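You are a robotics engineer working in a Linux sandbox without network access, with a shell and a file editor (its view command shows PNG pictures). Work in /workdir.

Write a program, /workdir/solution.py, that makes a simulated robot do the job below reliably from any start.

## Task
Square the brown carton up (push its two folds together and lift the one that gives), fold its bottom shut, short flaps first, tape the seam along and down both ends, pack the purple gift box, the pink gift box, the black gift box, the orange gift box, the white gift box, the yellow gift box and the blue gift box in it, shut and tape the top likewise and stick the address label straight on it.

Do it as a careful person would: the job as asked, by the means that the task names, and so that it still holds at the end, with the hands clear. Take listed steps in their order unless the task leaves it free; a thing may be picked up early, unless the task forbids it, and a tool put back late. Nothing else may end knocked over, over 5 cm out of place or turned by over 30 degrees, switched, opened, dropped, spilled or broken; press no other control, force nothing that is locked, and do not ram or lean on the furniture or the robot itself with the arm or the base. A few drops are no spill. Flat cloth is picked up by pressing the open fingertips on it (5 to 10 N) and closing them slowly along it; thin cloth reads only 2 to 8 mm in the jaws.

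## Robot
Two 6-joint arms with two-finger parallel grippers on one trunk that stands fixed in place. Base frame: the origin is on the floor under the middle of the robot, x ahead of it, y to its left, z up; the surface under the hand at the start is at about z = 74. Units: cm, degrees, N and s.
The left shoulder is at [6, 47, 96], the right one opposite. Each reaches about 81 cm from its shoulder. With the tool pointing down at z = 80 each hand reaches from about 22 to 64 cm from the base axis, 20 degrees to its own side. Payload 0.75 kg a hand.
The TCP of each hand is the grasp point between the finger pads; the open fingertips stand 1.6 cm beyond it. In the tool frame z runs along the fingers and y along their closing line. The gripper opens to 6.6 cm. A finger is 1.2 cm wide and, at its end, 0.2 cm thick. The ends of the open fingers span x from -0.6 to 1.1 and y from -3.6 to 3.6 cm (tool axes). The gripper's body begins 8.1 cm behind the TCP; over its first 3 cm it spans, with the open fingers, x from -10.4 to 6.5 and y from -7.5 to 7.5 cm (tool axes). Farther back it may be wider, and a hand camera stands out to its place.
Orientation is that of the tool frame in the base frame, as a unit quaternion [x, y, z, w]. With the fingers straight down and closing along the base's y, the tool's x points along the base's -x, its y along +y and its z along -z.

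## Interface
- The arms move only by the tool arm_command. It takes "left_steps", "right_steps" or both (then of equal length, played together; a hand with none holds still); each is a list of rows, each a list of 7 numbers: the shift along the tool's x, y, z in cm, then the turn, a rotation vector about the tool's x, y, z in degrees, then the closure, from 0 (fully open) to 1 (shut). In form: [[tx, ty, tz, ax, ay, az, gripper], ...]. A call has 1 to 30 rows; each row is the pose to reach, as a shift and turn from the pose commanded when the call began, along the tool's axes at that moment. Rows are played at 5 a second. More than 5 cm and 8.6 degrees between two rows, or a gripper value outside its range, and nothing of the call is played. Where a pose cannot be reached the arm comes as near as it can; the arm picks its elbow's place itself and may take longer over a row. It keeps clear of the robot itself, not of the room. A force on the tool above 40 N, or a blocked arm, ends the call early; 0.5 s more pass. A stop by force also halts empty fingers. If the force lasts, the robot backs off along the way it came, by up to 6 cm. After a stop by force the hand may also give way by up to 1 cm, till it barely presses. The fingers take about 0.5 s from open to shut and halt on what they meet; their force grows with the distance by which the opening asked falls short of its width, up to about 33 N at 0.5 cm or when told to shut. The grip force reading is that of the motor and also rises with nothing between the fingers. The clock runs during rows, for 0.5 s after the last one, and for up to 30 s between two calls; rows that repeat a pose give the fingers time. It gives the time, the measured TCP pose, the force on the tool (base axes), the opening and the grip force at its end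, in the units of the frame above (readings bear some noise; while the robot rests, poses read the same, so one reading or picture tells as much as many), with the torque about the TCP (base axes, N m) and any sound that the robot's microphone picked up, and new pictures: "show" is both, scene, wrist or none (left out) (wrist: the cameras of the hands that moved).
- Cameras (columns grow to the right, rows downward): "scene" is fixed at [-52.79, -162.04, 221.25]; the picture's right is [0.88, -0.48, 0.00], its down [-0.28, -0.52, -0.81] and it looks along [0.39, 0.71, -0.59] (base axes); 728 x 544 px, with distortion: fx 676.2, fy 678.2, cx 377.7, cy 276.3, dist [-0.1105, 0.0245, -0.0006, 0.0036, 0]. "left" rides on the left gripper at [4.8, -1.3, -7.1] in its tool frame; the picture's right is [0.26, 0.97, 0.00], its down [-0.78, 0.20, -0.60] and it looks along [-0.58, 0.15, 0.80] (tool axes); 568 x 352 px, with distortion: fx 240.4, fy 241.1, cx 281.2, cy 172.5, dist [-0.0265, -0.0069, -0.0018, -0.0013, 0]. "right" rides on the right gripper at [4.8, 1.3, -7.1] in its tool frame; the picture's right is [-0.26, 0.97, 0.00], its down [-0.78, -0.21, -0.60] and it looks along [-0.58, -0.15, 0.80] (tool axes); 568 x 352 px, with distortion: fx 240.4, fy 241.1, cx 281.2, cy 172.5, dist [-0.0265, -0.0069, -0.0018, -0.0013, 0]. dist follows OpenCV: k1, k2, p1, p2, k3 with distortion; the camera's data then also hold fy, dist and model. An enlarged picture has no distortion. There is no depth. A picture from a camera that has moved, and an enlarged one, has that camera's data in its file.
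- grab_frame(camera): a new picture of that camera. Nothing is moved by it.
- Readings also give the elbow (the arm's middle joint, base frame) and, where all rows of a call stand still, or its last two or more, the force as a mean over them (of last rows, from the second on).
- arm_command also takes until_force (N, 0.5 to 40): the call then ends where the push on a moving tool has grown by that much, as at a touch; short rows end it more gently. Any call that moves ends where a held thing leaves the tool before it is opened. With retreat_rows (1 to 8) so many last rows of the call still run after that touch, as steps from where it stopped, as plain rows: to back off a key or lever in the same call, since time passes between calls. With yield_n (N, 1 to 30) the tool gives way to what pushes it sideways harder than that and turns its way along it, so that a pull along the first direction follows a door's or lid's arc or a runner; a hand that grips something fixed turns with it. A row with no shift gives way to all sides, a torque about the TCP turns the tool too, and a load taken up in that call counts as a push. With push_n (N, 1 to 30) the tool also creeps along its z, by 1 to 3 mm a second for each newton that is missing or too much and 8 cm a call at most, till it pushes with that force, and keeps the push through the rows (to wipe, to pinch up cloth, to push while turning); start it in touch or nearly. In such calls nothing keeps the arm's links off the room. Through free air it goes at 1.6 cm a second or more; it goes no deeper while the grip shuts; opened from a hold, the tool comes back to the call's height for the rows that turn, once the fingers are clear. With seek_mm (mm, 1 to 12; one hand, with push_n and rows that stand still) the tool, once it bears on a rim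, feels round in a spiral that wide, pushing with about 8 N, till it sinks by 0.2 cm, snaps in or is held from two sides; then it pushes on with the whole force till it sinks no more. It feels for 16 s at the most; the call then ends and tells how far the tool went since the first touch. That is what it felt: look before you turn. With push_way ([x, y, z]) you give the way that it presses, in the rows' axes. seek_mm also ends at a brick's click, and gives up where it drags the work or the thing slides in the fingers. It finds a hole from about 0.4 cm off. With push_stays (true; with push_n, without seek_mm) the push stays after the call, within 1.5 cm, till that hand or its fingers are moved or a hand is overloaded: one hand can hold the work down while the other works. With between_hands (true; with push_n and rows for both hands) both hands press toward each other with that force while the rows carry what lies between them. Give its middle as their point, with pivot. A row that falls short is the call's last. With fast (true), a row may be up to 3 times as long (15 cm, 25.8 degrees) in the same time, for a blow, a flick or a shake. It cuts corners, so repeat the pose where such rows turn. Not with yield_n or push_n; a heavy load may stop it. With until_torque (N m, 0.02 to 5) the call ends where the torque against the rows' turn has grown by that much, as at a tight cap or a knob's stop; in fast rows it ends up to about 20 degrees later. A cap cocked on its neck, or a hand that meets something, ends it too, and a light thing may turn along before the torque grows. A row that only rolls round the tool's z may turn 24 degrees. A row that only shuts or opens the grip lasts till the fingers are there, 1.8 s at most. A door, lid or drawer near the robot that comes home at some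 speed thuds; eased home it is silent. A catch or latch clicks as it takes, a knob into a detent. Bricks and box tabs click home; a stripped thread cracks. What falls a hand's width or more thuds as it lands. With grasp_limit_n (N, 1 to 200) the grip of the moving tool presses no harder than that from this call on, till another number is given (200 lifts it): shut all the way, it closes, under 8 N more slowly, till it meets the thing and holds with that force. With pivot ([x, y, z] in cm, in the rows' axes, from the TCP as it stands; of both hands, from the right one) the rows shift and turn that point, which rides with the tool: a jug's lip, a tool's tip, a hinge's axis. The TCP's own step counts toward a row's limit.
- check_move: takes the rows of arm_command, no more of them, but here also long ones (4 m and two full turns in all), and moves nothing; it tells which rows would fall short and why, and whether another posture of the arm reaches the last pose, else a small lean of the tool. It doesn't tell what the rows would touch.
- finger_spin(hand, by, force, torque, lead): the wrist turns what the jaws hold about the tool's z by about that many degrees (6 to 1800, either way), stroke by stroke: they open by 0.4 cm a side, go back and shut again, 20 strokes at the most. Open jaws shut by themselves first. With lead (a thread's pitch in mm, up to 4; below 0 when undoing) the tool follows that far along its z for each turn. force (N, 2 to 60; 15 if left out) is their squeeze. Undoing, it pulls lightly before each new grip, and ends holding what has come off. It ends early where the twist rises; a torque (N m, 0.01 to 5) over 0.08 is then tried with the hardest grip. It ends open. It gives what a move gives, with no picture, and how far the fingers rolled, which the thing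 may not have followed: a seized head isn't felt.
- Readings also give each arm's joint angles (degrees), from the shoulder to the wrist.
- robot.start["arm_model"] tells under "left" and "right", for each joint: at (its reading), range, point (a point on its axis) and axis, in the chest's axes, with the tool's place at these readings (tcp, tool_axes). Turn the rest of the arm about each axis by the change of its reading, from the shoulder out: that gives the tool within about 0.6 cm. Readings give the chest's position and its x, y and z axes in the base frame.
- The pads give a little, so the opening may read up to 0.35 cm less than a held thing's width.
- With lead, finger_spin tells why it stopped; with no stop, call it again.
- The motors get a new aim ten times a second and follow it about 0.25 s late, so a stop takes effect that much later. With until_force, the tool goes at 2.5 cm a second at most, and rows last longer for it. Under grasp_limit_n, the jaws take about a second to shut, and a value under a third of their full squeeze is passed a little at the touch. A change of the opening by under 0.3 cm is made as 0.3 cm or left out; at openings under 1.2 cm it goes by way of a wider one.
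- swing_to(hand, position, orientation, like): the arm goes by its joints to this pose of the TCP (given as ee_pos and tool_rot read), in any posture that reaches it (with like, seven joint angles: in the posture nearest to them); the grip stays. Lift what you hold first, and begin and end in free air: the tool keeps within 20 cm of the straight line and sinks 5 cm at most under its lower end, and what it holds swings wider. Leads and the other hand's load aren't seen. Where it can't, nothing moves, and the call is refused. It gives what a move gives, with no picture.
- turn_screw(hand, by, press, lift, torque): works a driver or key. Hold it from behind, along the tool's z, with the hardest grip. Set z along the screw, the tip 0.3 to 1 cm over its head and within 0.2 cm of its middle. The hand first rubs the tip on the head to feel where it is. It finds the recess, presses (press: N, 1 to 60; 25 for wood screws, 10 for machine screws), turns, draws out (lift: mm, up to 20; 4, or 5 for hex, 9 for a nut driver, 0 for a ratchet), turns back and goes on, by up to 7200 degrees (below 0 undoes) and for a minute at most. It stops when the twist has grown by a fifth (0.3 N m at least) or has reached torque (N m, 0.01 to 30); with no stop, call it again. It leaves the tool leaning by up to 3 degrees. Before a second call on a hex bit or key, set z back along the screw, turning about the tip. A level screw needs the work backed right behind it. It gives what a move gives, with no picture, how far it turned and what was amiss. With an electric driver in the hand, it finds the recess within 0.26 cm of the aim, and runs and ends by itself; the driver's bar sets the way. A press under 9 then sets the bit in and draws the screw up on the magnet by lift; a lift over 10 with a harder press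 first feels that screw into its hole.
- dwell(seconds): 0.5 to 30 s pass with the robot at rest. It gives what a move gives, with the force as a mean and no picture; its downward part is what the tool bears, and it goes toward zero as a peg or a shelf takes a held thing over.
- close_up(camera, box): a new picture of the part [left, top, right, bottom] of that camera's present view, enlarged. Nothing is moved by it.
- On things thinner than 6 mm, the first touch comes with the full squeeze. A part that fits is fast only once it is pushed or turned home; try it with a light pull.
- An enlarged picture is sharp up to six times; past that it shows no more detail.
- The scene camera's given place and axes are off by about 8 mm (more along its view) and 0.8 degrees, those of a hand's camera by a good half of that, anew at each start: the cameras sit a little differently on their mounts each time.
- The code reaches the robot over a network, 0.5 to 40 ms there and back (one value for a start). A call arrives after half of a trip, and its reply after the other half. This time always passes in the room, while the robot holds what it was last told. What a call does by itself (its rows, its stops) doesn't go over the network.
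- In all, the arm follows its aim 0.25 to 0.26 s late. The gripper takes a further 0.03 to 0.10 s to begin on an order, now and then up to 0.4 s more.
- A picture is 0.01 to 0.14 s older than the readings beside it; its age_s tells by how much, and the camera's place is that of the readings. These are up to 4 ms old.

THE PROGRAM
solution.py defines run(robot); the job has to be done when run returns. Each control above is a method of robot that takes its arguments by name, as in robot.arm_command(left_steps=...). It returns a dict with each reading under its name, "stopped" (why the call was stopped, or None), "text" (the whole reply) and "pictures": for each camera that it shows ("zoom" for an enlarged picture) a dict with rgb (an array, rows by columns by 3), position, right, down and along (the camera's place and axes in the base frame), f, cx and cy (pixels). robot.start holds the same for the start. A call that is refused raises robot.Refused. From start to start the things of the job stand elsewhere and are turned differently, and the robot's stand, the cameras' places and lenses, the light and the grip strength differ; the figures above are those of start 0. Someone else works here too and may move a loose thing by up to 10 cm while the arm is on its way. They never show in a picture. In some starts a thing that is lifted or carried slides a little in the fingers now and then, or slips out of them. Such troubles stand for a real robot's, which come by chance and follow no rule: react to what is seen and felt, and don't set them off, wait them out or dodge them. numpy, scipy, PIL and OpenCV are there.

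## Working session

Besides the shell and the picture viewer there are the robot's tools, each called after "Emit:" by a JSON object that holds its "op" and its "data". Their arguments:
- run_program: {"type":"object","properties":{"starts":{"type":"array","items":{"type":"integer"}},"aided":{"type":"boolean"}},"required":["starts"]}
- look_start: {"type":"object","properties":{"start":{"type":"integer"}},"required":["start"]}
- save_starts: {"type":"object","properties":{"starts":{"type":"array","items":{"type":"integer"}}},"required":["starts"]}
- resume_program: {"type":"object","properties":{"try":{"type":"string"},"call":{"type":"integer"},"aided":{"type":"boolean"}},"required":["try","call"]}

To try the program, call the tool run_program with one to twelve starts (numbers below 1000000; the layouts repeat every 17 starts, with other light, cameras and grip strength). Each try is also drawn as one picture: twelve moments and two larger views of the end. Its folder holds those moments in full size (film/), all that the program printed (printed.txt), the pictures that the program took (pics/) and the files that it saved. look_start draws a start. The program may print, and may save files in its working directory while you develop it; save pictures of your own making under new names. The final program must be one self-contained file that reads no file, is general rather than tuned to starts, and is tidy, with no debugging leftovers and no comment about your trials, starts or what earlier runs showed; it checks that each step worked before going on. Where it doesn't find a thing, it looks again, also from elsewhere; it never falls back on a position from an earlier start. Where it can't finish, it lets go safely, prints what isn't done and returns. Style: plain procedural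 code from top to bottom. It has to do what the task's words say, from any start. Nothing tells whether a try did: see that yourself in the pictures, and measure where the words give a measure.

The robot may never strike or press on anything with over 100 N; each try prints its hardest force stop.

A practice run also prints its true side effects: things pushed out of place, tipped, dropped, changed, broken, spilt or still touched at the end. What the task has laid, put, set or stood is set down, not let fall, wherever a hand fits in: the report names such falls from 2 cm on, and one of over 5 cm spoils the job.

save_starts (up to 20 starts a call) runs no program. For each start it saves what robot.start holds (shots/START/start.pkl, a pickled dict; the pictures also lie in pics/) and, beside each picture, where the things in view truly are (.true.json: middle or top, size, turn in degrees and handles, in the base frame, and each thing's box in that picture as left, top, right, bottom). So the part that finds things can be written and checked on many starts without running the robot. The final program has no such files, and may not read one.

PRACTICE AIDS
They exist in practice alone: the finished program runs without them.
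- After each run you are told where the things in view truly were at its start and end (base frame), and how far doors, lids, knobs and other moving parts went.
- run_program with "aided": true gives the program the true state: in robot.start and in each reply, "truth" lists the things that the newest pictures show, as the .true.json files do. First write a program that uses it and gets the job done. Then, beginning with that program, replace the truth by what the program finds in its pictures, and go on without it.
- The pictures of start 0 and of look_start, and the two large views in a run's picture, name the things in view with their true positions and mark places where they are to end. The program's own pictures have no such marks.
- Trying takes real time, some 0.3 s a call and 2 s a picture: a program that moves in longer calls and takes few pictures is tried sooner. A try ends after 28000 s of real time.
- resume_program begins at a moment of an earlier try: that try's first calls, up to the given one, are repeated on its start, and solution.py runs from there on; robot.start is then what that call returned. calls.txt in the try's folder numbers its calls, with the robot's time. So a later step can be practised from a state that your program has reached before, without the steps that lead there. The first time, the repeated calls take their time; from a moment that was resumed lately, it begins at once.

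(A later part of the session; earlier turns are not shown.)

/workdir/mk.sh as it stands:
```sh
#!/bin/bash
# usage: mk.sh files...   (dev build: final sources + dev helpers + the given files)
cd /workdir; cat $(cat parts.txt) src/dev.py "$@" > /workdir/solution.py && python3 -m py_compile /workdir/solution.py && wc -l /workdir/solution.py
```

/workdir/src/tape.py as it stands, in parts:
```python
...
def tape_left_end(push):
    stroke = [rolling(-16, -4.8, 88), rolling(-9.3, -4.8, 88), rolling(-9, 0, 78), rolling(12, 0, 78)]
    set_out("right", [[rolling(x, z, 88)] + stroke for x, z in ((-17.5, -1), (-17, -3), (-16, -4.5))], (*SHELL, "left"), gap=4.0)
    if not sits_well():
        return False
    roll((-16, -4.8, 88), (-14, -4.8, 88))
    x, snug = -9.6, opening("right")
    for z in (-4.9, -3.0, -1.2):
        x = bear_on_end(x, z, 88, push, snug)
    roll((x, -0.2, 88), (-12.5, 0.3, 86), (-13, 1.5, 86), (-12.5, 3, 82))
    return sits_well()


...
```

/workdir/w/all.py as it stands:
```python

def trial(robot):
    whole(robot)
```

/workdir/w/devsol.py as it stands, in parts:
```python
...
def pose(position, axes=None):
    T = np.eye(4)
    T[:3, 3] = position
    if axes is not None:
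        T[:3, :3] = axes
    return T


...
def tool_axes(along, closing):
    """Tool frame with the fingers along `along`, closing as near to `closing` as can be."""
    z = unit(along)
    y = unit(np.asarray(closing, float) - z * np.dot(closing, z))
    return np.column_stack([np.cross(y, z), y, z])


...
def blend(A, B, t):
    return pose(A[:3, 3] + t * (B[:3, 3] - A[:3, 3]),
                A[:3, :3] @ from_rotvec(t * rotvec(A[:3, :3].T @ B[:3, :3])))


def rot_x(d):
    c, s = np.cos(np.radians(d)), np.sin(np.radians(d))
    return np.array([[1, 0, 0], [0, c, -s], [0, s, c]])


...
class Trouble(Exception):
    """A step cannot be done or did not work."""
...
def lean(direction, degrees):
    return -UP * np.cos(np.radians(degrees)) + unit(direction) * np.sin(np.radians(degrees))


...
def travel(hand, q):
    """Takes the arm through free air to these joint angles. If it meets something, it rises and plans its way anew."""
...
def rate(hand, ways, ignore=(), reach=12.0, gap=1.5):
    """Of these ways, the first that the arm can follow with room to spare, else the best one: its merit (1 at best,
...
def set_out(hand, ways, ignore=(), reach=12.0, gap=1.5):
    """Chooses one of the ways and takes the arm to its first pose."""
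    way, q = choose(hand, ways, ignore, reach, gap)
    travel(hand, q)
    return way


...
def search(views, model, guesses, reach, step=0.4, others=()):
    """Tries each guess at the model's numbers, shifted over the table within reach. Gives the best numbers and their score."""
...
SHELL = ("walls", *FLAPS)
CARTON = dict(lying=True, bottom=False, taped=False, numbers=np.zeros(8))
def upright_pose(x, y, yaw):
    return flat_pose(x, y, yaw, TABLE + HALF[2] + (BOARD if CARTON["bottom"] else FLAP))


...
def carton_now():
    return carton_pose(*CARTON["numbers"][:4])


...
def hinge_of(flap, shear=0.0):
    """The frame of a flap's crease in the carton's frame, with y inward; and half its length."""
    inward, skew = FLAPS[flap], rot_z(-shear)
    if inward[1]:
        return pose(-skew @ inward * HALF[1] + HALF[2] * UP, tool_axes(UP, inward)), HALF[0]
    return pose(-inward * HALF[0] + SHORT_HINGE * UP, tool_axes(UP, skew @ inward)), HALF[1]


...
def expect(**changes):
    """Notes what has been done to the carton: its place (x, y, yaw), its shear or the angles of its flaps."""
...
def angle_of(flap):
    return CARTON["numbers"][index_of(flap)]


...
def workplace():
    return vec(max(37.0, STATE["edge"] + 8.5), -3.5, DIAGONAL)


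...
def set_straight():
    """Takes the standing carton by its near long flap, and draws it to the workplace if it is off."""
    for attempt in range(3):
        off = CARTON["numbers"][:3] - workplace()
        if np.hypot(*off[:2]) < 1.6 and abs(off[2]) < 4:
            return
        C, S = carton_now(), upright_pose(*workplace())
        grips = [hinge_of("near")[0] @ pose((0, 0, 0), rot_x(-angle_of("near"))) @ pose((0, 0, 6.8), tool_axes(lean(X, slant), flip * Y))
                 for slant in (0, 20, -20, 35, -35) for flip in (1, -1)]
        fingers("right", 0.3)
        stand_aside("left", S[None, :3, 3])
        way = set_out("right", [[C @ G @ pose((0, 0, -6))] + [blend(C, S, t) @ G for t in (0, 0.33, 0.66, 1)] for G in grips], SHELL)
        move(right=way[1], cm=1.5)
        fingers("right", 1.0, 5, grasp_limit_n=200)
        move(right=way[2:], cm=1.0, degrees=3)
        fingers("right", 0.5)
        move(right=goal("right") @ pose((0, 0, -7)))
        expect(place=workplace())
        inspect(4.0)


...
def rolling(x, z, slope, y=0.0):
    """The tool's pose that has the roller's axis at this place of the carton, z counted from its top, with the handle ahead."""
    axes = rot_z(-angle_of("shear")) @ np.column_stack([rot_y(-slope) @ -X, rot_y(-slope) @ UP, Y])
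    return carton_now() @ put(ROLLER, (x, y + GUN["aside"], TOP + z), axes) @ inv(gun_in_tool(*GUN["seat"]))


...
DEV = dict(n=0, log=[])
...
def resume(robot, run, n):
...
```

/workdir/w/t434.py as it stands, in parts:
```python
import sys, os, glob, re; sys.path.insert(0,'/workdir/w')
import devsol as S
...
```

```bash
cd /workdir && python3 - <<'EOF'
import sys; sys.path.insert(0,'/workdir/w'); from ed import *
sub('tape', """    set_out("right", [[rolling(x, z, 88)] + stroke for x, z in ((-17.5, -1), (-17, -3), (-16, -4.5))], (*SHELL, "left"), gap=4.0)
""", """    merit, _, _, q = rate("right", [[rolling(x, z, 88)] + stroke for x, z in ((-17.5, -1), (-17, -3), (-16, -4.5))], (*SHELL, "left"))
    if merit < -0.9:
        raise Trouble("the left end of the carton is out of reach")
    travel("right", q)
""")
sub('setup', """        way = set_out("right", [[C @ G @ pose((0, 0, -6))] + [blend(C, S, t) @ G for t in (0, 0.33, 0.66, 1)] for G in grips], SHELL)
""", """        ways = [[C @ G @ pose((0, 0, -6))] + [blend(C, S, t) @ G for t in (0, 0.33, 0.66, 1)] for G in grips]
        merit, _, way, q = rate("right", ways, SHELL)
        if merit < -0.3:
            return
        travel("right", q)
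""")
EOF
./mk.sh w/all.py; cp solution.py w/devsol.py; cat > w/t435.py <<'EOF'
import sys, os, glob, re; sys.path.insert(0,'/workdir/w')
import devsol as S
from devsol import *
class R: Refused=Exception
for d in sorted(glob.glob('/workdir/runs/164_start*')):
    run,start=re.match(r'.*/(\d+)_start(\d+)',d).groups()
    txt=open(d+'/printed.txt').read()
    m=re.search(r'== 8 pack_all t=\d+ CHECKPOINT (\d+)',txt)
    DEV["start"]=start
    resume(R,int(run),int(m.group(1)))
    base=CARTON["numbers"].copy(); out=[]
    for off in ((0,0,0),(-2,0,0),(-3,1,6),(2,2,-6),(0,-3,0),(3,0,0)):
        expect(place=base[:3]+off)
        C, S_ = carton_now(), upright_pose(*workplace())
        grips = [hinge_of("near")[0] @ pose((0, 0, 0), rot_x(-angle_of("near"))) @ pose((0, 0, 6.8), tool_axes(lean(X, slant), flip * Y))
                 for slant in (0, 20, -20, 35, -35) for flip in (1, -1)]
        ways = [[C @ G @ pose((0, 0, -6))] + [blend(C, S_, t) @ G for t in (0, 0.33, 0.66, 1)] for G in grips]
        r=rate("right", ways, (*SHELL,"left")); out.append("%.2f/%s"%(r[0],r[1]))
    o=base[:3]-workplace()
    print(start, o.round(1), "trigger" if not (np.hypot(*o[:2])<1.6 and abs(o[2])<4) else "", out)
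EOF
python3 w/t435.py
```

```text
2846 /workdir/solution.py
421 [ 0.   0.3 -0.1]  ['0.98/0', '0.98/0', '0.98/0', '0.98/0', '0.98/0', '0.98/0']
426 [-1.5  0.2  1. ]  ['0.98/0', '0.98/0', '0.98/0', '0.98/0', '0.98/0', '0.98/0']
430 [-0.5  0.3  1. ]  ['0.98/0', '0.98/0', '0.98/0', '0.98/0', '0.98/0', '0.98/0']
431 [-0.1  0.5 -0.3]  ['0.98/0', '0.98/0', '0.98/0', '0.98/0', '0.98/0', '0.98/0']
432 [ 0.9  0.9 -0.2]  ['0.98/0', '0.98/0', '0.98/0', '0.98/0', '0.98/0', '0.98/0']
433 [-1.2  0.4  5.7] trigger ['0.98/0', '0.98/0', '0.98/0', '0.98/0', '0.98/0', '0.98/0']
434 [0.2 0.2 0. ]  ['0.98/0', '0.98/0', '0.98/0', '0.98/0', '0.98/0', '0.98/0']
435 [-0.   0.4  0.4]  ['0.98/0', '0.98/0', '0.98/0', '0.98/0', '0.98/0', '0.98/0']
436 [-0.7  0.8 -0.9]  ['0.98/0', '0.98/0', '0.98/0', '0.98/0', '0.98/0', '0.98/0']
437 [-0.3  0.3 -0.6]  ['0.98/0', '0.98/0', '0.98/0', '0.98/0', '0.98/0', '0.98/0']
438 [-0.6  0.3  0.6]  ['0.98/0', '0.98/0', '0.98/0', '0.98/0', '0.98/0', '0.98/0']
439 [-0.4 -0.1 -1.4]  ['0.98/0', '0.98/0', '0.98/0', '0.98/0', '0.98/0', '0.98/0']
```

Emit:
{"op": "run_program", "data": {"starts": [440,441,442,443,444,445,446,447,448,449,450,451]}}

```text
start 440: the program ran to its end; ended at 1040 s after 696 calls; force stops 0; side effects: none; picture: runs/166_start440/film.png
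truly, at the start (base frame, cm): purple gift box middle [44.2, 43.7, 75.9], turned 147.0 degrees; brown carton inside top [36.7, 9.8, 82.8], turned -62.0 degrees; pink gift box middle [31.4, 39.9, 75.9], turned -76.0 degrees; black gift box middle [35.4, 30.9, 75.9], turned 38.0 degrees; orange gift box middle [43.5, 31.7, 75.9], turned -176.0 degrees; white gift box middle [56.0, -49.5, 75.9], turned 161.0 degrees; yellow gift box middle [36.6, -50.0, 75.9], turned 69.0 degrees; blue gift box middle [75.6, -32.7, 75.9], turned -15.0 degrees; address label middle [61.0, 25.5, 81.5], turned -52.0 degrees; brown carton back bottom flap middle [40.2, -7.6, 75.2], turned to 0.0 degrees (shut 90.0, open 0.0); brown carton right bottom flap middle [42.2, -10.5, 74.5], turned to -0.0 degrees (shut 90.0, open 0.0); brown carton back wall middle [48.5, -3.2, 75.2], turned to 178.0 degrees (shut 90.0, open 0.0); brown carton front bottom flap middle [32.3, 7.5, 74.2], turned to 0.0 degrees (shut 90.0, open 0.0); brown carton left bottom flap middle [31.1, 10.8, 74.9], turned to 0.0 degrees (shut 90.0, open 0.0); brown carton left wall middle [39.0, 14.9, 74.9], turned to 2.0 degrees (shut 90.0, open 0.0); brown carton left top flap middle [47.0, 19.1, 74.9], turned to 0.0 degrees (shut 90.0, open 0.0)
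truly, at the end (base frame, cm): brown carton middle [43.0, 2.9, 79.2], turned -47.0 degrees; address label middle [39.7, -0.3, 84.5], turned -137.0 degrees; brown carton left top flap middle [31.6, 2.6, 83.9], turned to 89.9 degrees (shut 90.0, open 0.0); brown carton left wall middle [28.5, 5.7, 79.2], turned to 87.7 degrees (shut 90.0, open 0.0); brown carton front top flap middle [39.8, 0.0, 84.3], turned to 90.0 degrees (shut 90.0, open 0.0); red tape gun middle [46.1, -30.8, 76.9], turned -22.0 degrees; red spring middle [36.7, -62.0, 75.0], turned -90.0 degrees; label feeder middle [63.1, 27.0, 77.7], turned -52.0 degrees; brown carton back top flap middle [33.9, -6.5, 84.3], turned to 90.1 degrees (shut 90.0, open 0.0); tall bronze bearing middle [46.2, -62.0, 75.3], turned -90.0 degrees; red spring middle [36.7, -67.2, 75.0], turned -20.0 degrees; brown carton right top flap middle [42.2, -9.2, 82.9], turned to 103.1 degrees (shut 90.0, open 0.0); brown carton back wall middle [30.7, -9.4, 79.2], turned to 92.3 degrees (shut 90.0, open 0.0); red spring middle [36.7, -72.4, 75.0], turned 50.0 degrees; low brass bearing middle [46.2, -68.0, 74.8], turned -87.0 degrees; brown carton right wall middle [45.1, -12.2, 79.2], turned to 87.7 degrees (shut 90.0, open 0.0)
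truly, parts that move: brown carton back bottom flap turns from 90 (shut) to 0 (open) degrees: 0 at the start, -4.1 to 90.6 on the way, 90 at the end; brown carton right bottom flap turns from 90 (shut) to 0 (open) degrees: -0 at the start, -0 to 162.9 on the way, 89.7 at the end; brown carton back wall turns from 90 (shut) to 0 (open) degrees: 178 at the start, 45 to 178 on the way, 92.3 at the end; brown carton front bottom flap turns from 90 (shut) to 0 (open) degrees: 0 at the start, -1.5 to 90.6 on the way, 90 at the end; brown carton left bottom flap turns from 90 (shut) to 0 (open) degrees: 0 at the start, 0 to 161.9 on the way, 89.7 at the end; brown carton left wall turns from 90 (shut) to 0 (open) degrees: 2 at the start, 2 to 135 on the way, 87.7 at the end; brown carton left top flap turns from 90 (shut) to 0 (open) degrees: 0 at the start, 0 to 100.1 on the way, 89.9 at the end; brown carton back top flap turns from 90 (shut) to 0 (open) degrees: 0 at the start, -80.2 to 90.6 on the way, 90.1 at the end

start 441: the program ran to its end; ended at 1124 s after 752 calls; force stops 0; side effects: none; picture: runs/166_start441/film.png
truly, at the start (base frame, cm): purple gift box middle [33.8, 35.4, 75.9], turned 133.0 degrees; brown carton inside top [37.3, 14.7, 82.8], turned -99.0 degrees; pink gift box middle [23.8, 7.2, 75.9], turned -96.0 degrees; black gift box middle [44.5, 51.4, 75.9], turned -22.0 degrees; orange gift box middle [29.4, 48.3, 75.9], turned -25.0 degrees; white gift box middle [72.1, -32.1, 75.9], turned 28.0 degrees; yellow gift box middle [51.0, -40.5, 75.9], turned 69.0 degrees; blue gift box middle [61.6, -37.9, 75.9], turned 155.0 degrees; address label middle [62.4, 30.8, 81.5], turned -97.0 degrees; brown carton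 left bottom flap middle [33.4, 18.9, 74.9], turned to 0.0 degrees (shut 90.0, open 0.0); brown carton left wall middle [42.3, 17.5, 74.9], turned to 2.0 degrees (shut 90.0, open 0.0); brown carton front bottom flap middle [32.5, 15.5, 74.2], turned to 0.0 degrees (shut 90.0, open 0.0); brown carton back bottom flap middle [29.7, -1.2, 75.2], turned to 0.0 degrees (shut 90.0, open 0.0); brown carton left top flap middle [51.2, 16.0, 74.9], turned to 0.0 degrees (shut 90.0, open 0.0); brown carton right bottom flap middle [29.5, -4.8, 74.5], turned to -0.0 degrees (shut 90.0, open 0.0); brown carton back wall middle [39.0, -2.8, 75.2], turned to 178.0 degrees (shut 90.0, open 0.0)
truly, at the end (base frame, cm): brown carton middle [43.1, 2.1, 79.2], turned -52.0 degrees; address label middle [39.5, -1.1, 84.5], turned -143.0 degrees; brown carton left top flap middle [31.7, 2.8, 83.9], turned to 89.9 degrees (shut 90.0, open 0.0); brown carton left wall middle [28.9, 6.1, 79.2], turned to 87.7 degrees (shut 90.0, open 0.0); red tape gun middle [39.4, -24.2, 76.9], turned 0.0 degrees; brown carton front top flap middle [39.7, -0.6, 84.3], turned to 90.2 degrees (shut 90.0, open 0.0); brown carton back top flap middle [33.2, -6.4, 84.3], turned to 90.1 degrees (shut 90.0, open 0.0); brown carton back wall middle [29.8, -9.1, 79.2], turned to 92.3 degrees (shut 90.0, open 0.0); brown carton right top flap middle [41.2, -9.9, 83.0], turned to 102.7 degrees (shut 90.0, open 0.0); brown carton right wall middle [43.9, -13.1, 79.2], turned to 87.7 degrees (shut 90.0, open 0.0); red spring middle [31.7, -57.0, 75.0], turned -90.0 degrees; label feeder middle [65.0, 30.5, 77.7], turned -97.0 degrees; tall bronze bearing middle [41.2, -57.0, 75.3], turned -90.0 degrees; red spring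 middle [31.7, -62.2, 75.0], turned -20.0 degrees; low brass bearing middle [41.2, -63.0, 74.8], turned -87.0 degrees; red spring middle [31.7, -67.4, 75.0], turned 50.0 degrees
truly, parts that move: brown carton left bottom flap turns from 90 (shut) to 0 (open) degrees: 0 at the start, 0 to 162.5 on the way, 89.7 at the end; brown carton left wall turns from 90 (shut) to 0 (open) degrees: 2 at the start, 2 to 135 on the way, 87.7 at the end; brown carton front bottom flap turns from 90 (shut) to 0 (open) degrees: 0 at the start, -1.5 to 90.6 on the way, 90 at the end; brown carton back bottom flap turns from 90 (shut) to 0 (open) degrees: 0 at the start, -3.6 to 90.6 on the way, 90 at the end; brown carton left top flap turns from 90 (shut) to 0 (open) degrees: 0 at the start, 0 to 100.1 on the way, 89.9 at the end; brown carton right bottom flap turns from 90 (shut) to 0 (open) degrees: -0 at the start, -0 to 163.1 on the way, 89.7 at the end; brown carton back wall turns from 90 (shut) to 0 (open) degrees: 178 at the start, 45 to 178 on the way, 92.3 at the end; brown carton back top flap turns from 90 (shut) to 0 (open) degrees: 0 at the start, -78.4 to 90.6 on the way, 90.1 at the end

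start 442: the program ran to its end; ended at 950 s after 627 calls; force stops 0; side effects: none; picture: runs/166_start442/film.png
truly, at the start (base frame, cm): brown carton middle [34.0, 2.6, 74.2], turned -77.0 degrees; purple gift box middle [23.3, 26.1, 75.9], turned -62.0 degrees; brown carton inside top [29.6, 1.6, 82.8], turned -77.0 degrees; pink gift box middle [35.7, 21.8, 75.9], turned -55.0 degrees; black gift box middle [25.1, 36.5, 75.9], turned -173.0 degrees; orange gift box middle [33.1, 44.6, 75.9], turned 172.0 degrees; white gift box middle [57.9, -38.8, 75.9], turned 178.0 degrees; yellow gift box middle [51.6, -47.1, 75.9], turned 105.0 degrees; blue gift box middle [41.3, -46.8, 75.9], turned -99.0 degrees; address label middle [48.1, 31.0, 81.5], turned -94.0 degrees; brown carton back wall middle [37.8, -13.9, 75.2], turned to 178.0 degrees (shut 90.0, open 0.0); brown carton back bottom flap middle [28.7, -16.0, 75.2], turned to 0.0 degrees (shut 90.0, open 0.0); brown carton back top flap middle [47.0, -11.8, 75.2], turned to 0.0 degrees (shut 90.0, open 0.0); brown carton front bottom flap middle [24.8, 0.5, 74.2], turned to 0.0 degrees (shut 90.0, open 0.0); brown carton left wall middle [33.2, 6.1, 74.9], turned to 2.0 degrees (shut 90.0, open 0.0); brown carton left bottom flap middle [24.4, 4.0, 74.9], turned to 0.0 degrees (shut 90.0, open 0.0)
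truly, at the end (base frame, cm): brown carton middle [43.4, 3.3, 79.2], turned -48.0 degrees; address label middle [39.8, -0.2, 84.5], turned -138.0 degrees; label feeder middle [50.7, 30.8, 77.7], turned -94.0 degrees; red tape gun middle [35.8, -33.7, 76.9], turned -7.0 degrees; brown carton left top flap middle [32.0, 3.2, 83.9], turned to 89.9 degrees (shut 90.0, open 0.0); brown carton left wall middle [29.0, 6.3, 79.2], turned to 87.7 degrees (shut 90.0, open 0.0); brown carton front top flap middle [40.2, 0.4, 84.3], turned to 90.1 degrees (shut 90.0, open 0.0); brown carton back wall middle [31.0, -8.8, 79.2], turned to 92.3 degrees (shut 90.0, open 0.0); brown carton back top flap middle [34.2, -5.9, 84.3], turned to 90.1 degrees (shut 90.0, open 0.0); brown carton right top flap middle [42.4, -8.7, 82.9], turned to 103.0 degrees (shut 90.0, open 0.0); brown carton right wall middle [45.4, -11.8, 79.2], turned to 87.7 degrees (shut 90.0, open 0.0); red spring middle [26.7, -62.0, 75.0], turned -90.0 degrees; tall bronze bearing middle [36.2, -62.0, 75.3], turned -90.0 degrees; red spring middle [26.7, -67.2, 75.0], turned -20.0 degrees
truly, parts that move: brown carton back wall turns from 90 (shut) to 0 (open) degrees: 178 at the start, 45 to 178 on the way, 92.3 at the end; brown carton back bottom flap turns from 90 (shut) to 0 (open) degrees: 0 at the start, -6.6 to 90.6 on the way, 90 at the end; brown carton back top flap turns from 90 (shut) to 0 (open) degrees: 0 at the start, -78.1 to 90.6 on the way, 90.1 at the end; brown carton front bottom flap turns from 90 (shut) to 0 (open) degrees: 0 at the start, -1.5 to 90.6 on the way, 90 at the end; brown carton left wall turns from 90 (shut) to 0 (open) degrees: 2 at the start, 2 to 135 on the way, 87.7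 at the end; brown carton left bottom flap turns from 90 (shut) to 0 (open) degrees: 0 at the start, 0 to 162.2 on the way, 89.7 at the end; brown carton left top flap turns from 90 (shut) to 0 (open) degrees: 0 at the start, 0 to 100 on the way, 89.9 at the end; brown carton front top flap turns from 90 (shut) to 0 (open) degrees: 0 at the start, -78.1 to 90.3 on the way, 90.1 at the end

start 443: the program ran to its end; ended at 970 s after 639 calls; force stops 0; side effects: none; picture: runs/166_start443/film.png
truly, at the start (base frame, cm): brown carton middle [40.5, 0.0, 74.2], turned -88.0 degrees; purple gift box middle [39.5, 37.2, 75.9], turned 177.0 degrees; brown carton inside top [36.1, -0.2, 82.8], turned -88.0 degrees; pink gift box middle [30.2, 45.6, 75.9], turned 7.0 degrees; black gift box middle [40.0, 18.0, 75.9], turned -179.0 degrees; orange gift box middle [39.1, 26.9, 75.9], turned -58.0 degrees; white gift box middle [36.0, -53.7, 75.9], turned 112.0 degrees; yellow gift box middle [46.6, -52.8, 75.9], turned 26.0 degrees; blue gift box middle [65.2, -34.3, 75.9], turned 8.0 degrees; address label middle [58.0, 26.2, 81.5], turned -123.0 degrees; brown carton left wall middle [40.4, 3.5, 74.9], turned to 2.0 degrees (shut 90.0, open 0.0); brown carton left bottom flap middle [31.4, 3.2, 74.9], turned to 0.0 degrees (shut 90.0, open 0.0); brown carton left top flap middle [49.4, 3.8, 74.9], turned to 0.0 degrees (shut 90.0, open 0.0); brown carton back bottom flap middle [31.7, -17.3, 75.2], turned to 0.0 degrees (shut 90.0, open 0.0); brown carton front bottom flap middle [31.2, -0.3, 74.2], turned to 0.0 degrees (shut 90.0, open 0.0); brown carton back wall middle [41.1, -17.0, 75.2], turned to 178.0 degrees (shut 90.0, open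 0.0)
truly, at the end (base frame, cm): brown carton middle [43.6, 4.1, 79.2], turned -45.0 degrees; address label middle [40.4, 0.7, 84.5], turned -135.0 degrees; brown carton left wall middle [29.1, 6.3, 79.2], turned to 87.7 degrees (shut 90.0, open 0.0); brown carton front top flap middle [40.6, 1.0, 84.3], turned to 90.2 degrees (shut 90.0, open 0.0); red tape gun middle [42.3, -39.5, 76.9], turned 7.0 degrees; brown carton back wall middle [31.8, -8.6, 79.2], turned to 92.3 degrees (shut 90.0, open 0.0); label feeder middle [60.2, 24.7, 77.7], turned -123.0 degrees; brown carton back top flap middle [34.9, -5.6, 84.3], turned to 90.2 degrees (shut 90.0, open 0.0); brown carton right top flap middle [43.2, -8.1, 83.0], turned to 102.8 degrees (shut 90.0, open 0.0); brown carton right wall middle [46.3, -10.9, 79.2], turned to 87.7 degrees (shut 90.0, open 0.0); brown carton back bottom flap middle [34.9, -5.6, 74.2], turned to 90.0 degrees (shut 90.0, open 0.0); brown carton right bottom flap middle [43.2, -8.0, 74.5], turned to 89.7 degrees (shut 90.0, open 0.0); red spring middle [31.7, -67.0, 75.0], turned -90.0 degrees
truly, parts that move: brown carton left wall turns from 90 (shut) to 0 (open) degrees: 2 at the start, 2 to 135 on the way, 87.7 at the end; brown carton left bottom flap turns from 90 (shut) to 0 (open) degrees: 0 at the start, 0 to 162.6 on the way, 89.7 at the end; brown carton left top flap turns from 90 (shut) to 0 (open) degrees: 0 at the start, 0 to 100.1 on the way, 90 at the end; brown carton back bottom flap turns from 90 (shut) to 0 (open) degrees: 0 at the start, -5 to 90.5 on the way, 90 at the end; brown carton front bottom flap turns from 90 (shut) to 0 (open) degrees: 0 at the start, -1.5 to 90.5 on the way, 90 at the end; brown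 carton back wall turns from 90 (shut) to 0 (open) degrees: 178 at the start, 45 to 178 on the way, 92.3 at the end; brown carton right bottom flap turns from 90 (shut) to 0 (open) degrees: -0 at the start, -0 to 163.7 on the way, 89.7 at the end; brown carton right wall turns from 90 (shut) to 0 (open) degrees: 2 at the start, 2 to 135 on the way, 87.7 at the end

start 444: the program ran to its end; ended at 980 s after 653 calls; force stops 0; side effects: none; picture: runs/166_start444/film.png
truly, at the start (base frame, cm): purple gift box middle [31.8, 29.1, 75.9], turned -179.0 degrees; brown carton inside top [30.6, 10.3, 82.8], turned -87.0 degrees; pink gift box middle [31.4, 37.3, 75.9], turned -99.0 degrees; black gift box middle [55.4, 19.6, 75.9], turned -118.0 degrees; orange gift box middle [27.0, 49.0, 75.9], turned -161.0 degrees; white gift box middle [31.1, -44.7, 75.9], turned 70.0 degrees; yellow gift box middle [57.7, -18.4, 75.9], turned -91.0 degrees; blue gift box middle [53.0, -41.2, 75.9], turned -175.0 degrees; address label middle [44.8, 34.6, 81.5], turned -102.0 degrees; label feeder middle [47.4, 34.0, 77.7], turned -102.0 degrees; brown carton left wall middle [34.9, 14.0, 74.9], turned to 2.0 degrees (shut 90.0, open 0.0); brown carton left top flap middle [43.9, 14.4, 74.9], turned to 0.0 degrees (shut 90.0, open 0.0); brown carton front top flap middle [44.4, 11.0, 74.2], turned to 0.0 degrees (shut 90.0, open 0.0); brown carton left bottom flap middle [25.9, 13.6, 74.9], turned to 0.0 degrees (shut 90.0, open 0.0); brown carton back bottom flap middle [26.5, -6.9, 75.2], turned to 0.0 degrees (shut 90.0, open 0.0); brown carton front bottom flap middle [25.7, 10.1, 74.2], turned to 0.0 degrees (shut 90.0, open 0.0)
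truly, at the end (base frame, cm): brown carton middle [43.0, 4.3, 79.2], turned -47.0 degrees; address label middle [39.6, 0.7, 84.5], turned -136.0 degrees; label feeder middle [47.4, 34.0, 77.7], turned -102.0 degrees; brown carton left top flap middle [31.6, 4.0, 83.9], turned to 89.9 degrees (shut 90.0, open 0.0); brown carton left wall middle [28.6, 7.0, 79.2], turned to 87.7 degrees (shut 90.0, open 0.0); brown carton front top flap middle [39.8, 1.3, 84.3], turned to 90.2 degrees (shut 90.0, open 0.0); brown carton back wall middle [30.8, -8.0, 79.2], turned to 92.3 degrees (shut 90.0, open 0.0); brown carton back top flap middle [33.9, -5.1, 84.3], turned to 90.2 degrees (shut 90.0, open 0.0); brown carton left bottom flap middle [31.6, 4.0, 74.5], turned to 89.7 degrees (shut 90.0, open 0.0); red tape gun middle [47.1, -29.9, 76.9], turned 2.0 degrees; red spring middle [31.7, -57.0, 75.0], turned -90.0 degrees; brown carton right top flap middle [42.2, -7.8, 83.1], turned to 101.2 degrees (shut 90.0, open 0.0); brown carton right wall middle [45.2, -10.8, 79.2], turned to 87.7 degrees (shut 90.0, open 0.0); tall bronze bearing middle [41.2, -57.0, 75.3], turned -90.0 degrees; red spring middle [31.7, -62.2, 75.0], turned -20.0 degrees; low brass bearing middle [41.2, -63.0, 74.8], turned -87.0 degrees
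truly, parts that move: brown carton left wall turns from 90 (shut) to 0 (open) degrees: 2 at the start, 2 to 135 on the way, 87.7 at the end; brown carton left top flap turns from 90 (shut) to 0 (open) degrees: 0 at the start, 0 to 100.2 on the way, 89.9 at the end; brown carton front top flap turns from 90 (shut) to 0 (open) degrees: 0 at the start, -80.1 to 90.3 on the way, 90.2 at the end; brown carton left bottom flap turns from 90 (shut) to 0 (open) degrees: 0 at the start, 0 to 162.3 on the way, 89.7 at the end; brown carton back bottom flap turns from 90 (shut) to 0 (open) degrees: 0 at the start, -4 to 90.6 on the way, 90 at the end; brown carton front bottom flap turns from 90 (shut) to 0 (open) degrees: 0 at the start, -1.5 to 90.6 on the way, 90 at the end; brown carton back wall turns from 90 (shut) to 0 (open) degrees: 178 at the start, 45 to 178 on the way, 92.3 at the end; brown carton back top flap turns from 90 (shut) to 0 (open) degrees: 0 at the start, -79.7 to 90.5 on the way, 90.2 at the end

start 445: the program ran to its end; ended at 1126 s after 779 calls; force stops 0; side effects: none; picture: runs/166_start445/film.png
truly, at the start (base frame, cm): purple gift box middle [29.1, 28.2, 75.9], turned 43.0 degrees; brown carton inside top [40.2, 7.5, 82.8], turned -90.0 degrees; pink gift box middle [43.8, 35.4, 75.9], turned 57.0 degrees; black gift box middle [47.3, 26.9, 75.9], turned 132.0 degrees; orange gift box middle [38.2, 45.4, 75.9], turned -161.0 degrees; white gift box middle [40.8, -47.3, 75.9], turned -148.0 degrees; yellow gift box middle [50.3, -52.8, 75.9], turned 74.0 degrees; blue gift box middle [66.9, -32.2, 75.9], turned 7.0 degrees; address label middle [56.2, 31.0, 81.5], turned -90.0 degrees; brown carton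 left bottom flap middle [35.7, 11.0, 74.9], turned to 0.0 degrees (shut 90.0, open 0.0); brown carton back bottom flap middle [35.3, -9.5, 75.2], turned to 0.0 degrees (shut 90.0, open 0.0); brown carton right bottom flap middle [35.7, -13.0, 74.5], turned to -0.0 degrees (shut 90.0, open 0.0); brown carton front bottom flap middle [35.3, 7.5, 74.2], turned to 0.0 degrees (shut 90.0, open 0.0); brown carton left wall middle [44.7, 11.0, 74.9], turned to 2.0 degrees (shut 90.0, open 0.0); brown carton back wall middle [44.7, -9.5, 75.2], turned to 178.0 degrees (shut 90.0, open 0.0); brown carton right wall middle [44.7, -13.0, 74.5], turned to 2.0 degrees (shut 90.0, open 0.0)
truly, at the end (base frame, cm): brown carton middle [44.2, 2.1, 79.2], turned -49.0 degrees; address label middle [40.8, -1.2, 84.5], turned -140.0 degrees; brown carton right top flap middle [42.9, -10.0, 83.1], turned to 101.0 degrees (shut 90.0, open 0.0); brown carton back top flap middle [34.8, -7.0, 84.3], turned to 90.0 degrees (shut 90.0, open 0.0); brown carton right wall middle [45.8, -13.1, 79.2], turned to 87.7 degrees (shut 90.0, open 0.0); brown carton back wall middle [31.5, -9.8, 79.3], turned to 92.3 degrees (shut 90.0, open 0.0); red tape gun middle [46.5, -32.4, 76.9], turned 3.0 degrees; brown carton left top flap middle [32.8, 2.2, 83.9], turned to 89.8 degrees (shut 90.0, open 0.0); brown carton front top flap middle [40.9, -0.7, 84.3], turned to 90.1 degrees (shut 90.0, open 0.0); brown carton left wall middle [29.8, 5.3, 79.2], turned to 87.7 degrees (shut 90.0, open 0.0); label feeder middle [58.8, 31.0, 77.7], turned -90.0 degrees; red spring middle [36.7, -62.0, 75.0], turned -90.0 degrees
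truly, parts that move: brown carton left bottom flap turns from 90 (shut) to 0 (open) degrees: 0 at the start, 0 to 162.7 on the way, 89.7 at the end; brown carton back bottom flap turns from 90 (shut) to 0 (open) degrees: 0 at the start, -4 to 90.6 on the way, 90 at the end; brown carton right bottom flap turns from 90 (shut) to 0 (open) degrees: -0 at the start, -0 to 163.1 on the way, 89.7 at the end; brown carton front bottom flap turns from 90 (shut) to 0 (open) degrees: 0 at the start, -1.4 to 90.6 on the way, 89.9 at the end; brown carton left wall turns from 90 (shut) to 0 (open) degrees: 2 at the start, 2 to 135 on the way, 87.7 at the end; brown carton back wall turns from 90 (shut) to 0 (open) degrees: 178 at the start, 45 to 178 on the way, 92.3 at the end; brown carton right wall turns from 90 (shut) to 0 (open) degrees: 2 at the start, 2 to 135 on the way, 87.7 at the end; brown carton left top flap turns from 90 (shut) to 0 (open) degrees: 0 at the start, 0 to 100.1 on the way, 89.8 at the end

start 446: the program ran to its end; ended at 971 s after 644 calls; force stops 0; side effects: none; picture: runs/166_start446/film.png
truly, at the start (base frame, cm): purple gift box middle [34.4, 19.1, 75.9], turned -100.0 degrees; brown carton inside top [45.2, 2.5, 82.8], turned -90.0 degrees; pink gift box middle [53.7, 35.1, 75.9], turned -176.0 degrees; black gift box middle [50.8, 21.8, 75.9], turned -122.0 degrees; orange gift box middle [42.2, 23.1, 75.9], turned -117.0 degrees; white gift box middle [42.0, -54.1, 75.9], turned 75.0 degrees; yellow gift box middle [56.1, -57.3, 75.9], turned -148.0 degrees; blue gift box middle [68.8, -55.2, 75.9], turned 67.0 degrees; address label middle [61.2, 26.0, 81.5], turned -90.0 degrees; brown carton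 back bottom flap middle [40.3, -14.5, 75.2], turned to 0.0 degrees (shut 90.0, open 0.0); brown carton right bottom flap middle [40.7, -18.0, 74.5], turned to -0.0 degrees (shut 90.0, open 0.0); brown carton left bottom flap middle [40.7, 6.0, 74.9], turned to 0.0 degrees (shut 90.0, open 0.0); brown carton front bottom flap middle [40.3, 2.5, 74.2], turned to 0.0 degrees (shut 90.0, open 0.0); brown carton back wall middle [49.7, -14.5, 75.2], turned to 178.0 degrees (shut 90.0, open 0.0); brown carton right wall middle [49.7, -18.0, 74.5], turned to 2.0 degrees (shut 90.0, open 0.0); brown carton left wall middle [49.7, 6.0, 74.9], turned to 2.0 degrees (shut 90.0, open 0.0)
truly, at the end (base frame, cm): brown carton middle [45.5, 3.9, 79.2], turned -49.0 degrees; address label middle [42.0, 0.8, 84.5], turned -139.0 degrees; brown carton left top flap middle [34.1, 4.0, 83.9], turned to 89.9 degrees (shut 90.0, open 0.0); brown carton left wall middle [31.1, 7.2, 79.2], turned to 87.7 degrees (shut 90.0, open 0.0); brown carton front top flap middle [42.2, 1.1, 84.3], turned to 90.1 degrees (shut 90.0, open 0.0); brown carton back top flap middle [36.0, -5.1, 84.3], turned to 90.1 degrees (shut 90.0, open 0.0); label feeder middle [63.8, 26.0, 77.7], turned -90.0 degrees; brown carton right top flap middle [44.2, -8.1, 83.1], turned to 100.8 degrees (shut 90.0, open 0.0); brown carton back wall middle [32.7, -7.9, 79.2], turned to 92.3 degrees (shut 90.0, open 0.0); brown carton right wall middle [47.0, -11.3, 79.2], turned to 87.7 degrees (shut 90.0, open 0.0); red tape gun middle [51.6, -37.5, 76.9], turned 2.0 degrees
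truly, parts that move: brown carton back bottom flap turns from 90 (shut) to 0 (open) degrees: 0 at the start, -4.4 to 90.6 on the way, 90 at the end; brown carton right bottom flap turns from 90 (shut) to 0 (open) degrees: -0 at the start, -0 to 162.9 on the way, 89.7 at the end; brown carton left bottom flap turns from 90 (shut) to 0 (open) degrees: 0 at the start, 0 to 162.9 on the way, 89.7 at the end; brown carton front bottom flap turns from 90 (shut) to 0 (open) degrees: 0 at the start, -1.4 to 90.6 on the way, 90 at the end; brown carton back wall turns from 90 (shut) to 0 (open) degrees: 178 at the start, 45 to 178 on the way, 92.3 at the end; brown carton right wall turns from 90 (shut) to 0 (open) degrees: 2 at the start, 2 to 135 on the way, 87.7 at the end; brown carton left wall turns from 90 (shut) to 0 (open) degrees: 2 at the start, 2 to 135 on the way, 87.7 at the end; brown carton left top flap turns from 90 (shut) to 0 (open) degrees: 0 at the start, 0 to 100.1 on the way, 89.9 at the end

start 447: the program ran to its end; ended at 978 s after 640 calls; force stops 0; side effects: none; picture: runs/166_start447/film.png
truly, at the start (base frame, cm): purple gift box middle [26.6, 20.2, 75.9], turned -87.0 degrees; brown carton inside top [35.2, 2.5, 82.8], turned -90.0 degrees; pink gift box middle [24.4, 28.7, 75.9], turned 148.0 degrees; black gift box middle [58.2, 0.0, 75.9], turned -158.0 degrees; orange gift box middle [38.0, 39.8, 75.9], turned -177.0 degrees; white gift box middle [43.0, -51.0, 75.9], turned -14.0 degrees; yellow gift box middle [32.4, -56.6, 75.9], turned 162.0 degrees; blue gift box middle [55.4, -55.3, 75.9], turned 118.0 degrees; address label middle [51.2, 26.0, 81.5], turned -90.0 degrees; red tape gun middle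 [40.6, -37.6, 76.9], turned 2.0 degrees; brown carton right wall middle [39.7, -18.0, 74.5], turned to 2.0 degrees (shut 90.0, open 0.0); brown carton back wall middle [39.7, -14.5, 75.2], turned to 178.0 degrees (shut 90.0, open 0.0); brown carton right top flap middle [48.7, -18.0, 74.5], turned to -0.0 degrees (shut 90.0, open 0.0); brown carton back top flap middle [49.1, -14.5, 75.2], turned to 0.0 degrees (shut 90.0, open 0.0); brown carton right bottom flap middle [30.7, -18.0, 74.5], turned to -0.0 degrees (shut 90.0, open 0.0); brown carton back bottom flap middle [30.3, -14.5, 75.2], turned to 0.0 degrees (shut 90.0, open 0.0)
truly, at the end (base frame, cm): brown carton middle [44.0, 4.6, 79.2], turned -45.0 degrees; address label middle [40.4, 0.7, 84.5], turned -136.0 degrees; brown carton left top flap middle [32.6, 3.9, 83.9], turned to 89.9 degrees (shut 90.0, open 0.0); brown carton left wall middle [29.5, 6.9, 79.2], turned to 87.7 degrees (shut 90.0, open 0.0); label feeder middle [53.8, 26.0, 77.7], turned -90.0 degrees; brown carton front top flap middle [40.9, 1.6, 84.3], turned to 90.2 degrees (shut 90.0, open 0.0); red tape gun middle [41.9, -37.4, 76.9], turned 3.0 degrees; brown carton back wall middle [32.1, -8.1, 79.2], turned to 92.3 degrees (shut 90.0, open 0.0); brown carton back top flap middle [35.2, -5.1, 84.3], turned to 90.2 degrees (shut 90.0, open 0.0); brown carton right top flap middle [43.6, -7.5, 83.0], turned to 101.9 degrees (shut 90.0, open 0.0); brown carton right wall middle [46.7, -10.4, 79.2], turned to 87.7 degrees (shut 90.0, open 0.0); brown carton back bottom flap middle [35.2, -5.1, 74.2], turned to 90.0 degrees (shut 90.0, open 0.0); red spring middle [31.7, -67.0, 75.0], turned -90.0 degrees
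truly, parts that move: brown carton right wall turns from 90 (shut) to 0 (open) degrees: 2 at the start, 2 to 135 on the way, 87.7 at the end; brown carton back wall turns from 90 (shut) to 0 (open) degrees: 178 at the start, 45 to 178 on the way, 92.3 at the end; brown carton right top flap turns from 90 (shut) to 0 (open) degrees: -0 at the start, -0 to 167.7 on the way, 101.9 at the end; brown carton back top flap turns from 90 (shut) to 0 (open) degrees: 0 at the start, -81.5 to 90.6 on the way, 90.2 at the end; brown carton right bottom flap turns from 90 (shut) to 0 (open) degrees: -0 at the start, -0 to 163.8 on the way, 89.7 at the end; brown carton back bottom flap turns from 90 (shut) to 0 (open) degrees: 0 at the start, -4.9 to 90.5 on the way, 90 at the end; brown carton left bottom flap turns from 90 (shut) to 0 (open) degrees: 0 at the start, 0 to 162.6 on the way, 89.7 at the end; brown carton front bottom flap turns from 90 (shut) to 0 (open) degrees: 0 at the start, -1.5 to 90.5 on the way, 90 at the end

start 448: the program ran to its end; ended at 1008 s after 673 calls; force stops 0; side effects: none; picture: runs/166_start448/film.png
truly, at the start (base frame, cm): purple gift box middle [32.7, 23.0, 75.9], turned -93.0 degrees; brown carton inside top [40.2, 2.5, 82.8], turned -90.0 degrees; pink gift box middle [33.0, 36.4, 75.9], turned -125.0 degrees; black gift box middle [45.3, 20.3, 75.9], turned -109.0 degrees; orange gift box middle [41.0, 36.2, 75.9], turned 102.0 degrees; white gift box middle [66.3, -52.6, 75.9], turned 94.0 degrees; yellow gift box middle [50.9, -59.0, 75.9], turned -167.0 degrees; blue gift box middle [47.9, -50.2, 75.9], turned 120.0 degrees; address label middle [56.2, 26.0, 81.5], turned -90.0 degrees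; brown carton back bottom flap middle [35.3, -14.5, 75.2], turned to 0.0 degrees (shut 90.0, open 0.0); brown carton left bottom flap middle [35.7, 6.0, 74.9], turned to 0.0 degrees (shut 90.0, open 0.0); brown carton right bottom flap middle [35.7, -18.0, 74.5], turned to -0.0 degrees (shut 90.0, open 0.0); brown carton front bottom flap middle [35.3, 2.5, 74.2], turned to 0.0 degrees (shut 90.0, open 0.0); brown carton left wall middle [44.7, 6.0, 74.9], turned to 2.0 degrees (shut 90.0, open 0.0); brown carton back wall middle [44.7, -14.5, 75.2], turned to 178.0 degrees (shut 90.0, open 0.0); brown carton right wall middle [44.7, -18.0, 74.5], turned to 2.0 degrees (shut 90.0, open 0.0)
truly, at the end (base frame, cm): brown carton middle [44.3, 3.3, 79.2], turned -50.0 degrees; address label middle [40.5, 0.0, 84.5], turned -140.0 degrees; brown carton left top flap middle [32.9, 3.6, 83.9], turned to 89.8 degrees (shut 90.0, open 0.0); brown carton left wall middle [30.0, 6.8, 79.2], turned to 88.2 degrees (shut 90.0, open 0.0); brown carton front top flap middle [41.0, 0.5, 84.3], turned to 90.1 degrees (shut 90.0, open 0.0); label feeder middle [58.8, 26.0, 77.7], turned -90.0 degrees; brown carton back top flap middle [34.7, -5.5, 84.3], turned to 90.1 degrees (shut 90.0, open 0.0); brown carton right top flap middle [42.9, -8.7, 83.0], turned to 102.7 degrees (shut 90.0, open 0.0); brown carton back wall middle [31.4, -8.3, 79.2], turned to 91.8 degrees (shut 90.0, open 0.0); red tape gun middle [47.1, -37.3, 76.9], turned 3.0 degrees; brown carton right wall middle [45.7, -11.8, 79.2], turned to 88.2 degrees (shut 90.0, open 0.0)
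truly, parts that move: brown carton back bottom flap turns from 90 (shut) to 0 (open) degrees: 0 at the start, -4.1 to 90.5 on the way, 90 at the end; brown carton left bottom flap turns from 90 (shut) to 0 (open) degrees: 0 at the start, 0 to 162.6 on the way, 89.7 at the end; brown carton right bottom flap turns from 90 (shut) to 0 (open) degrees: -0 at the start, -0 to 163.2 on the way, 89.7 at the end; brown carton front bottom flap turns from 90 (shut) to 0 (open) degrees: 0 at the start, 0 to 90.5 on the way, 90 at the end; brown carton left wall turns from 90 (shut) to 0 (open) degrees: 2 at the start, 2 to 135 on the way, 88.2 at the end; brown carton back wall turns from 90 (shut) to 0 (open) degrees: 178 at the start, 45 to 178 on the way, 91.8 at the end; brown carton right wall turns from 90 (shut) to 0 (open) degrees: 2 at the start, 2 to 135 on the way, 88.2 at the end; brown carton left top flap turns from 90 (shut) to 0 (open) degrees: 0 at the start, 0 to 100.1 on the way, 89.8 at the end

start 449: the program ran to its end; ended at 937 s after 615 calls; force stops 0; side effects: none; picture: runs/166_start449/film.png
truly, at the start (base frame, cm): brown carton middle [35.1, 5.4, 74.2], turned -91.0 degrees; purple gift box middle [26.1, 29.6, 75.9], turned -142.0 degrees; brown carton inside top [30.6, 5.5, 82.8], turned -91.0 degrees; pink gift box middle [28.9, 42.7, 75.9], turned 164.0 degrees; black gift box middle [42.0, 24.6, 75.9], turned 43.0 degrees; orange gift box middle [38.4, 36.3, 75.9], turned 101.0 degrees; white gift box middle [46.3, -51.6, 75.9], turned 138.0 degrees; yellow gift box middle [57.4, -51.6, 75.9], turned 12.0 degrees; blue gift box middle [37.9, -51.8, 75.9], turned 97.0 degrees; address label middle [57.4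, 27.1, 81.5], turned -67.0 degrees; brown carton back wall middle [34.8, -11.5, 75.2], turned to 178.0 degrees (shut 90.0, open 0.0); brown carton back top flap middle [44.1, -11.7, 75.2], turned to 0.0 degrees (shut 90.0, open 0.0); brown carton right wall middle [34.7, -15.1, 74.5], turned to 2.0 degrees (shut 90.0, open 0.0); brown carton right top flap middle [43.7, -15.2, 74.5], turned to -0.0 degrees (shut 90.0, open 0.0); brown carton back bottom flap middle [25.4, -11.4, 75.2], turned to 0.0 degrees (shut 90.0, open 0.0); brown carton right bottom flap middle [25.7, -14.9, 74.5], turned to -0.0 degrees (shut 90.0, open 0.0)
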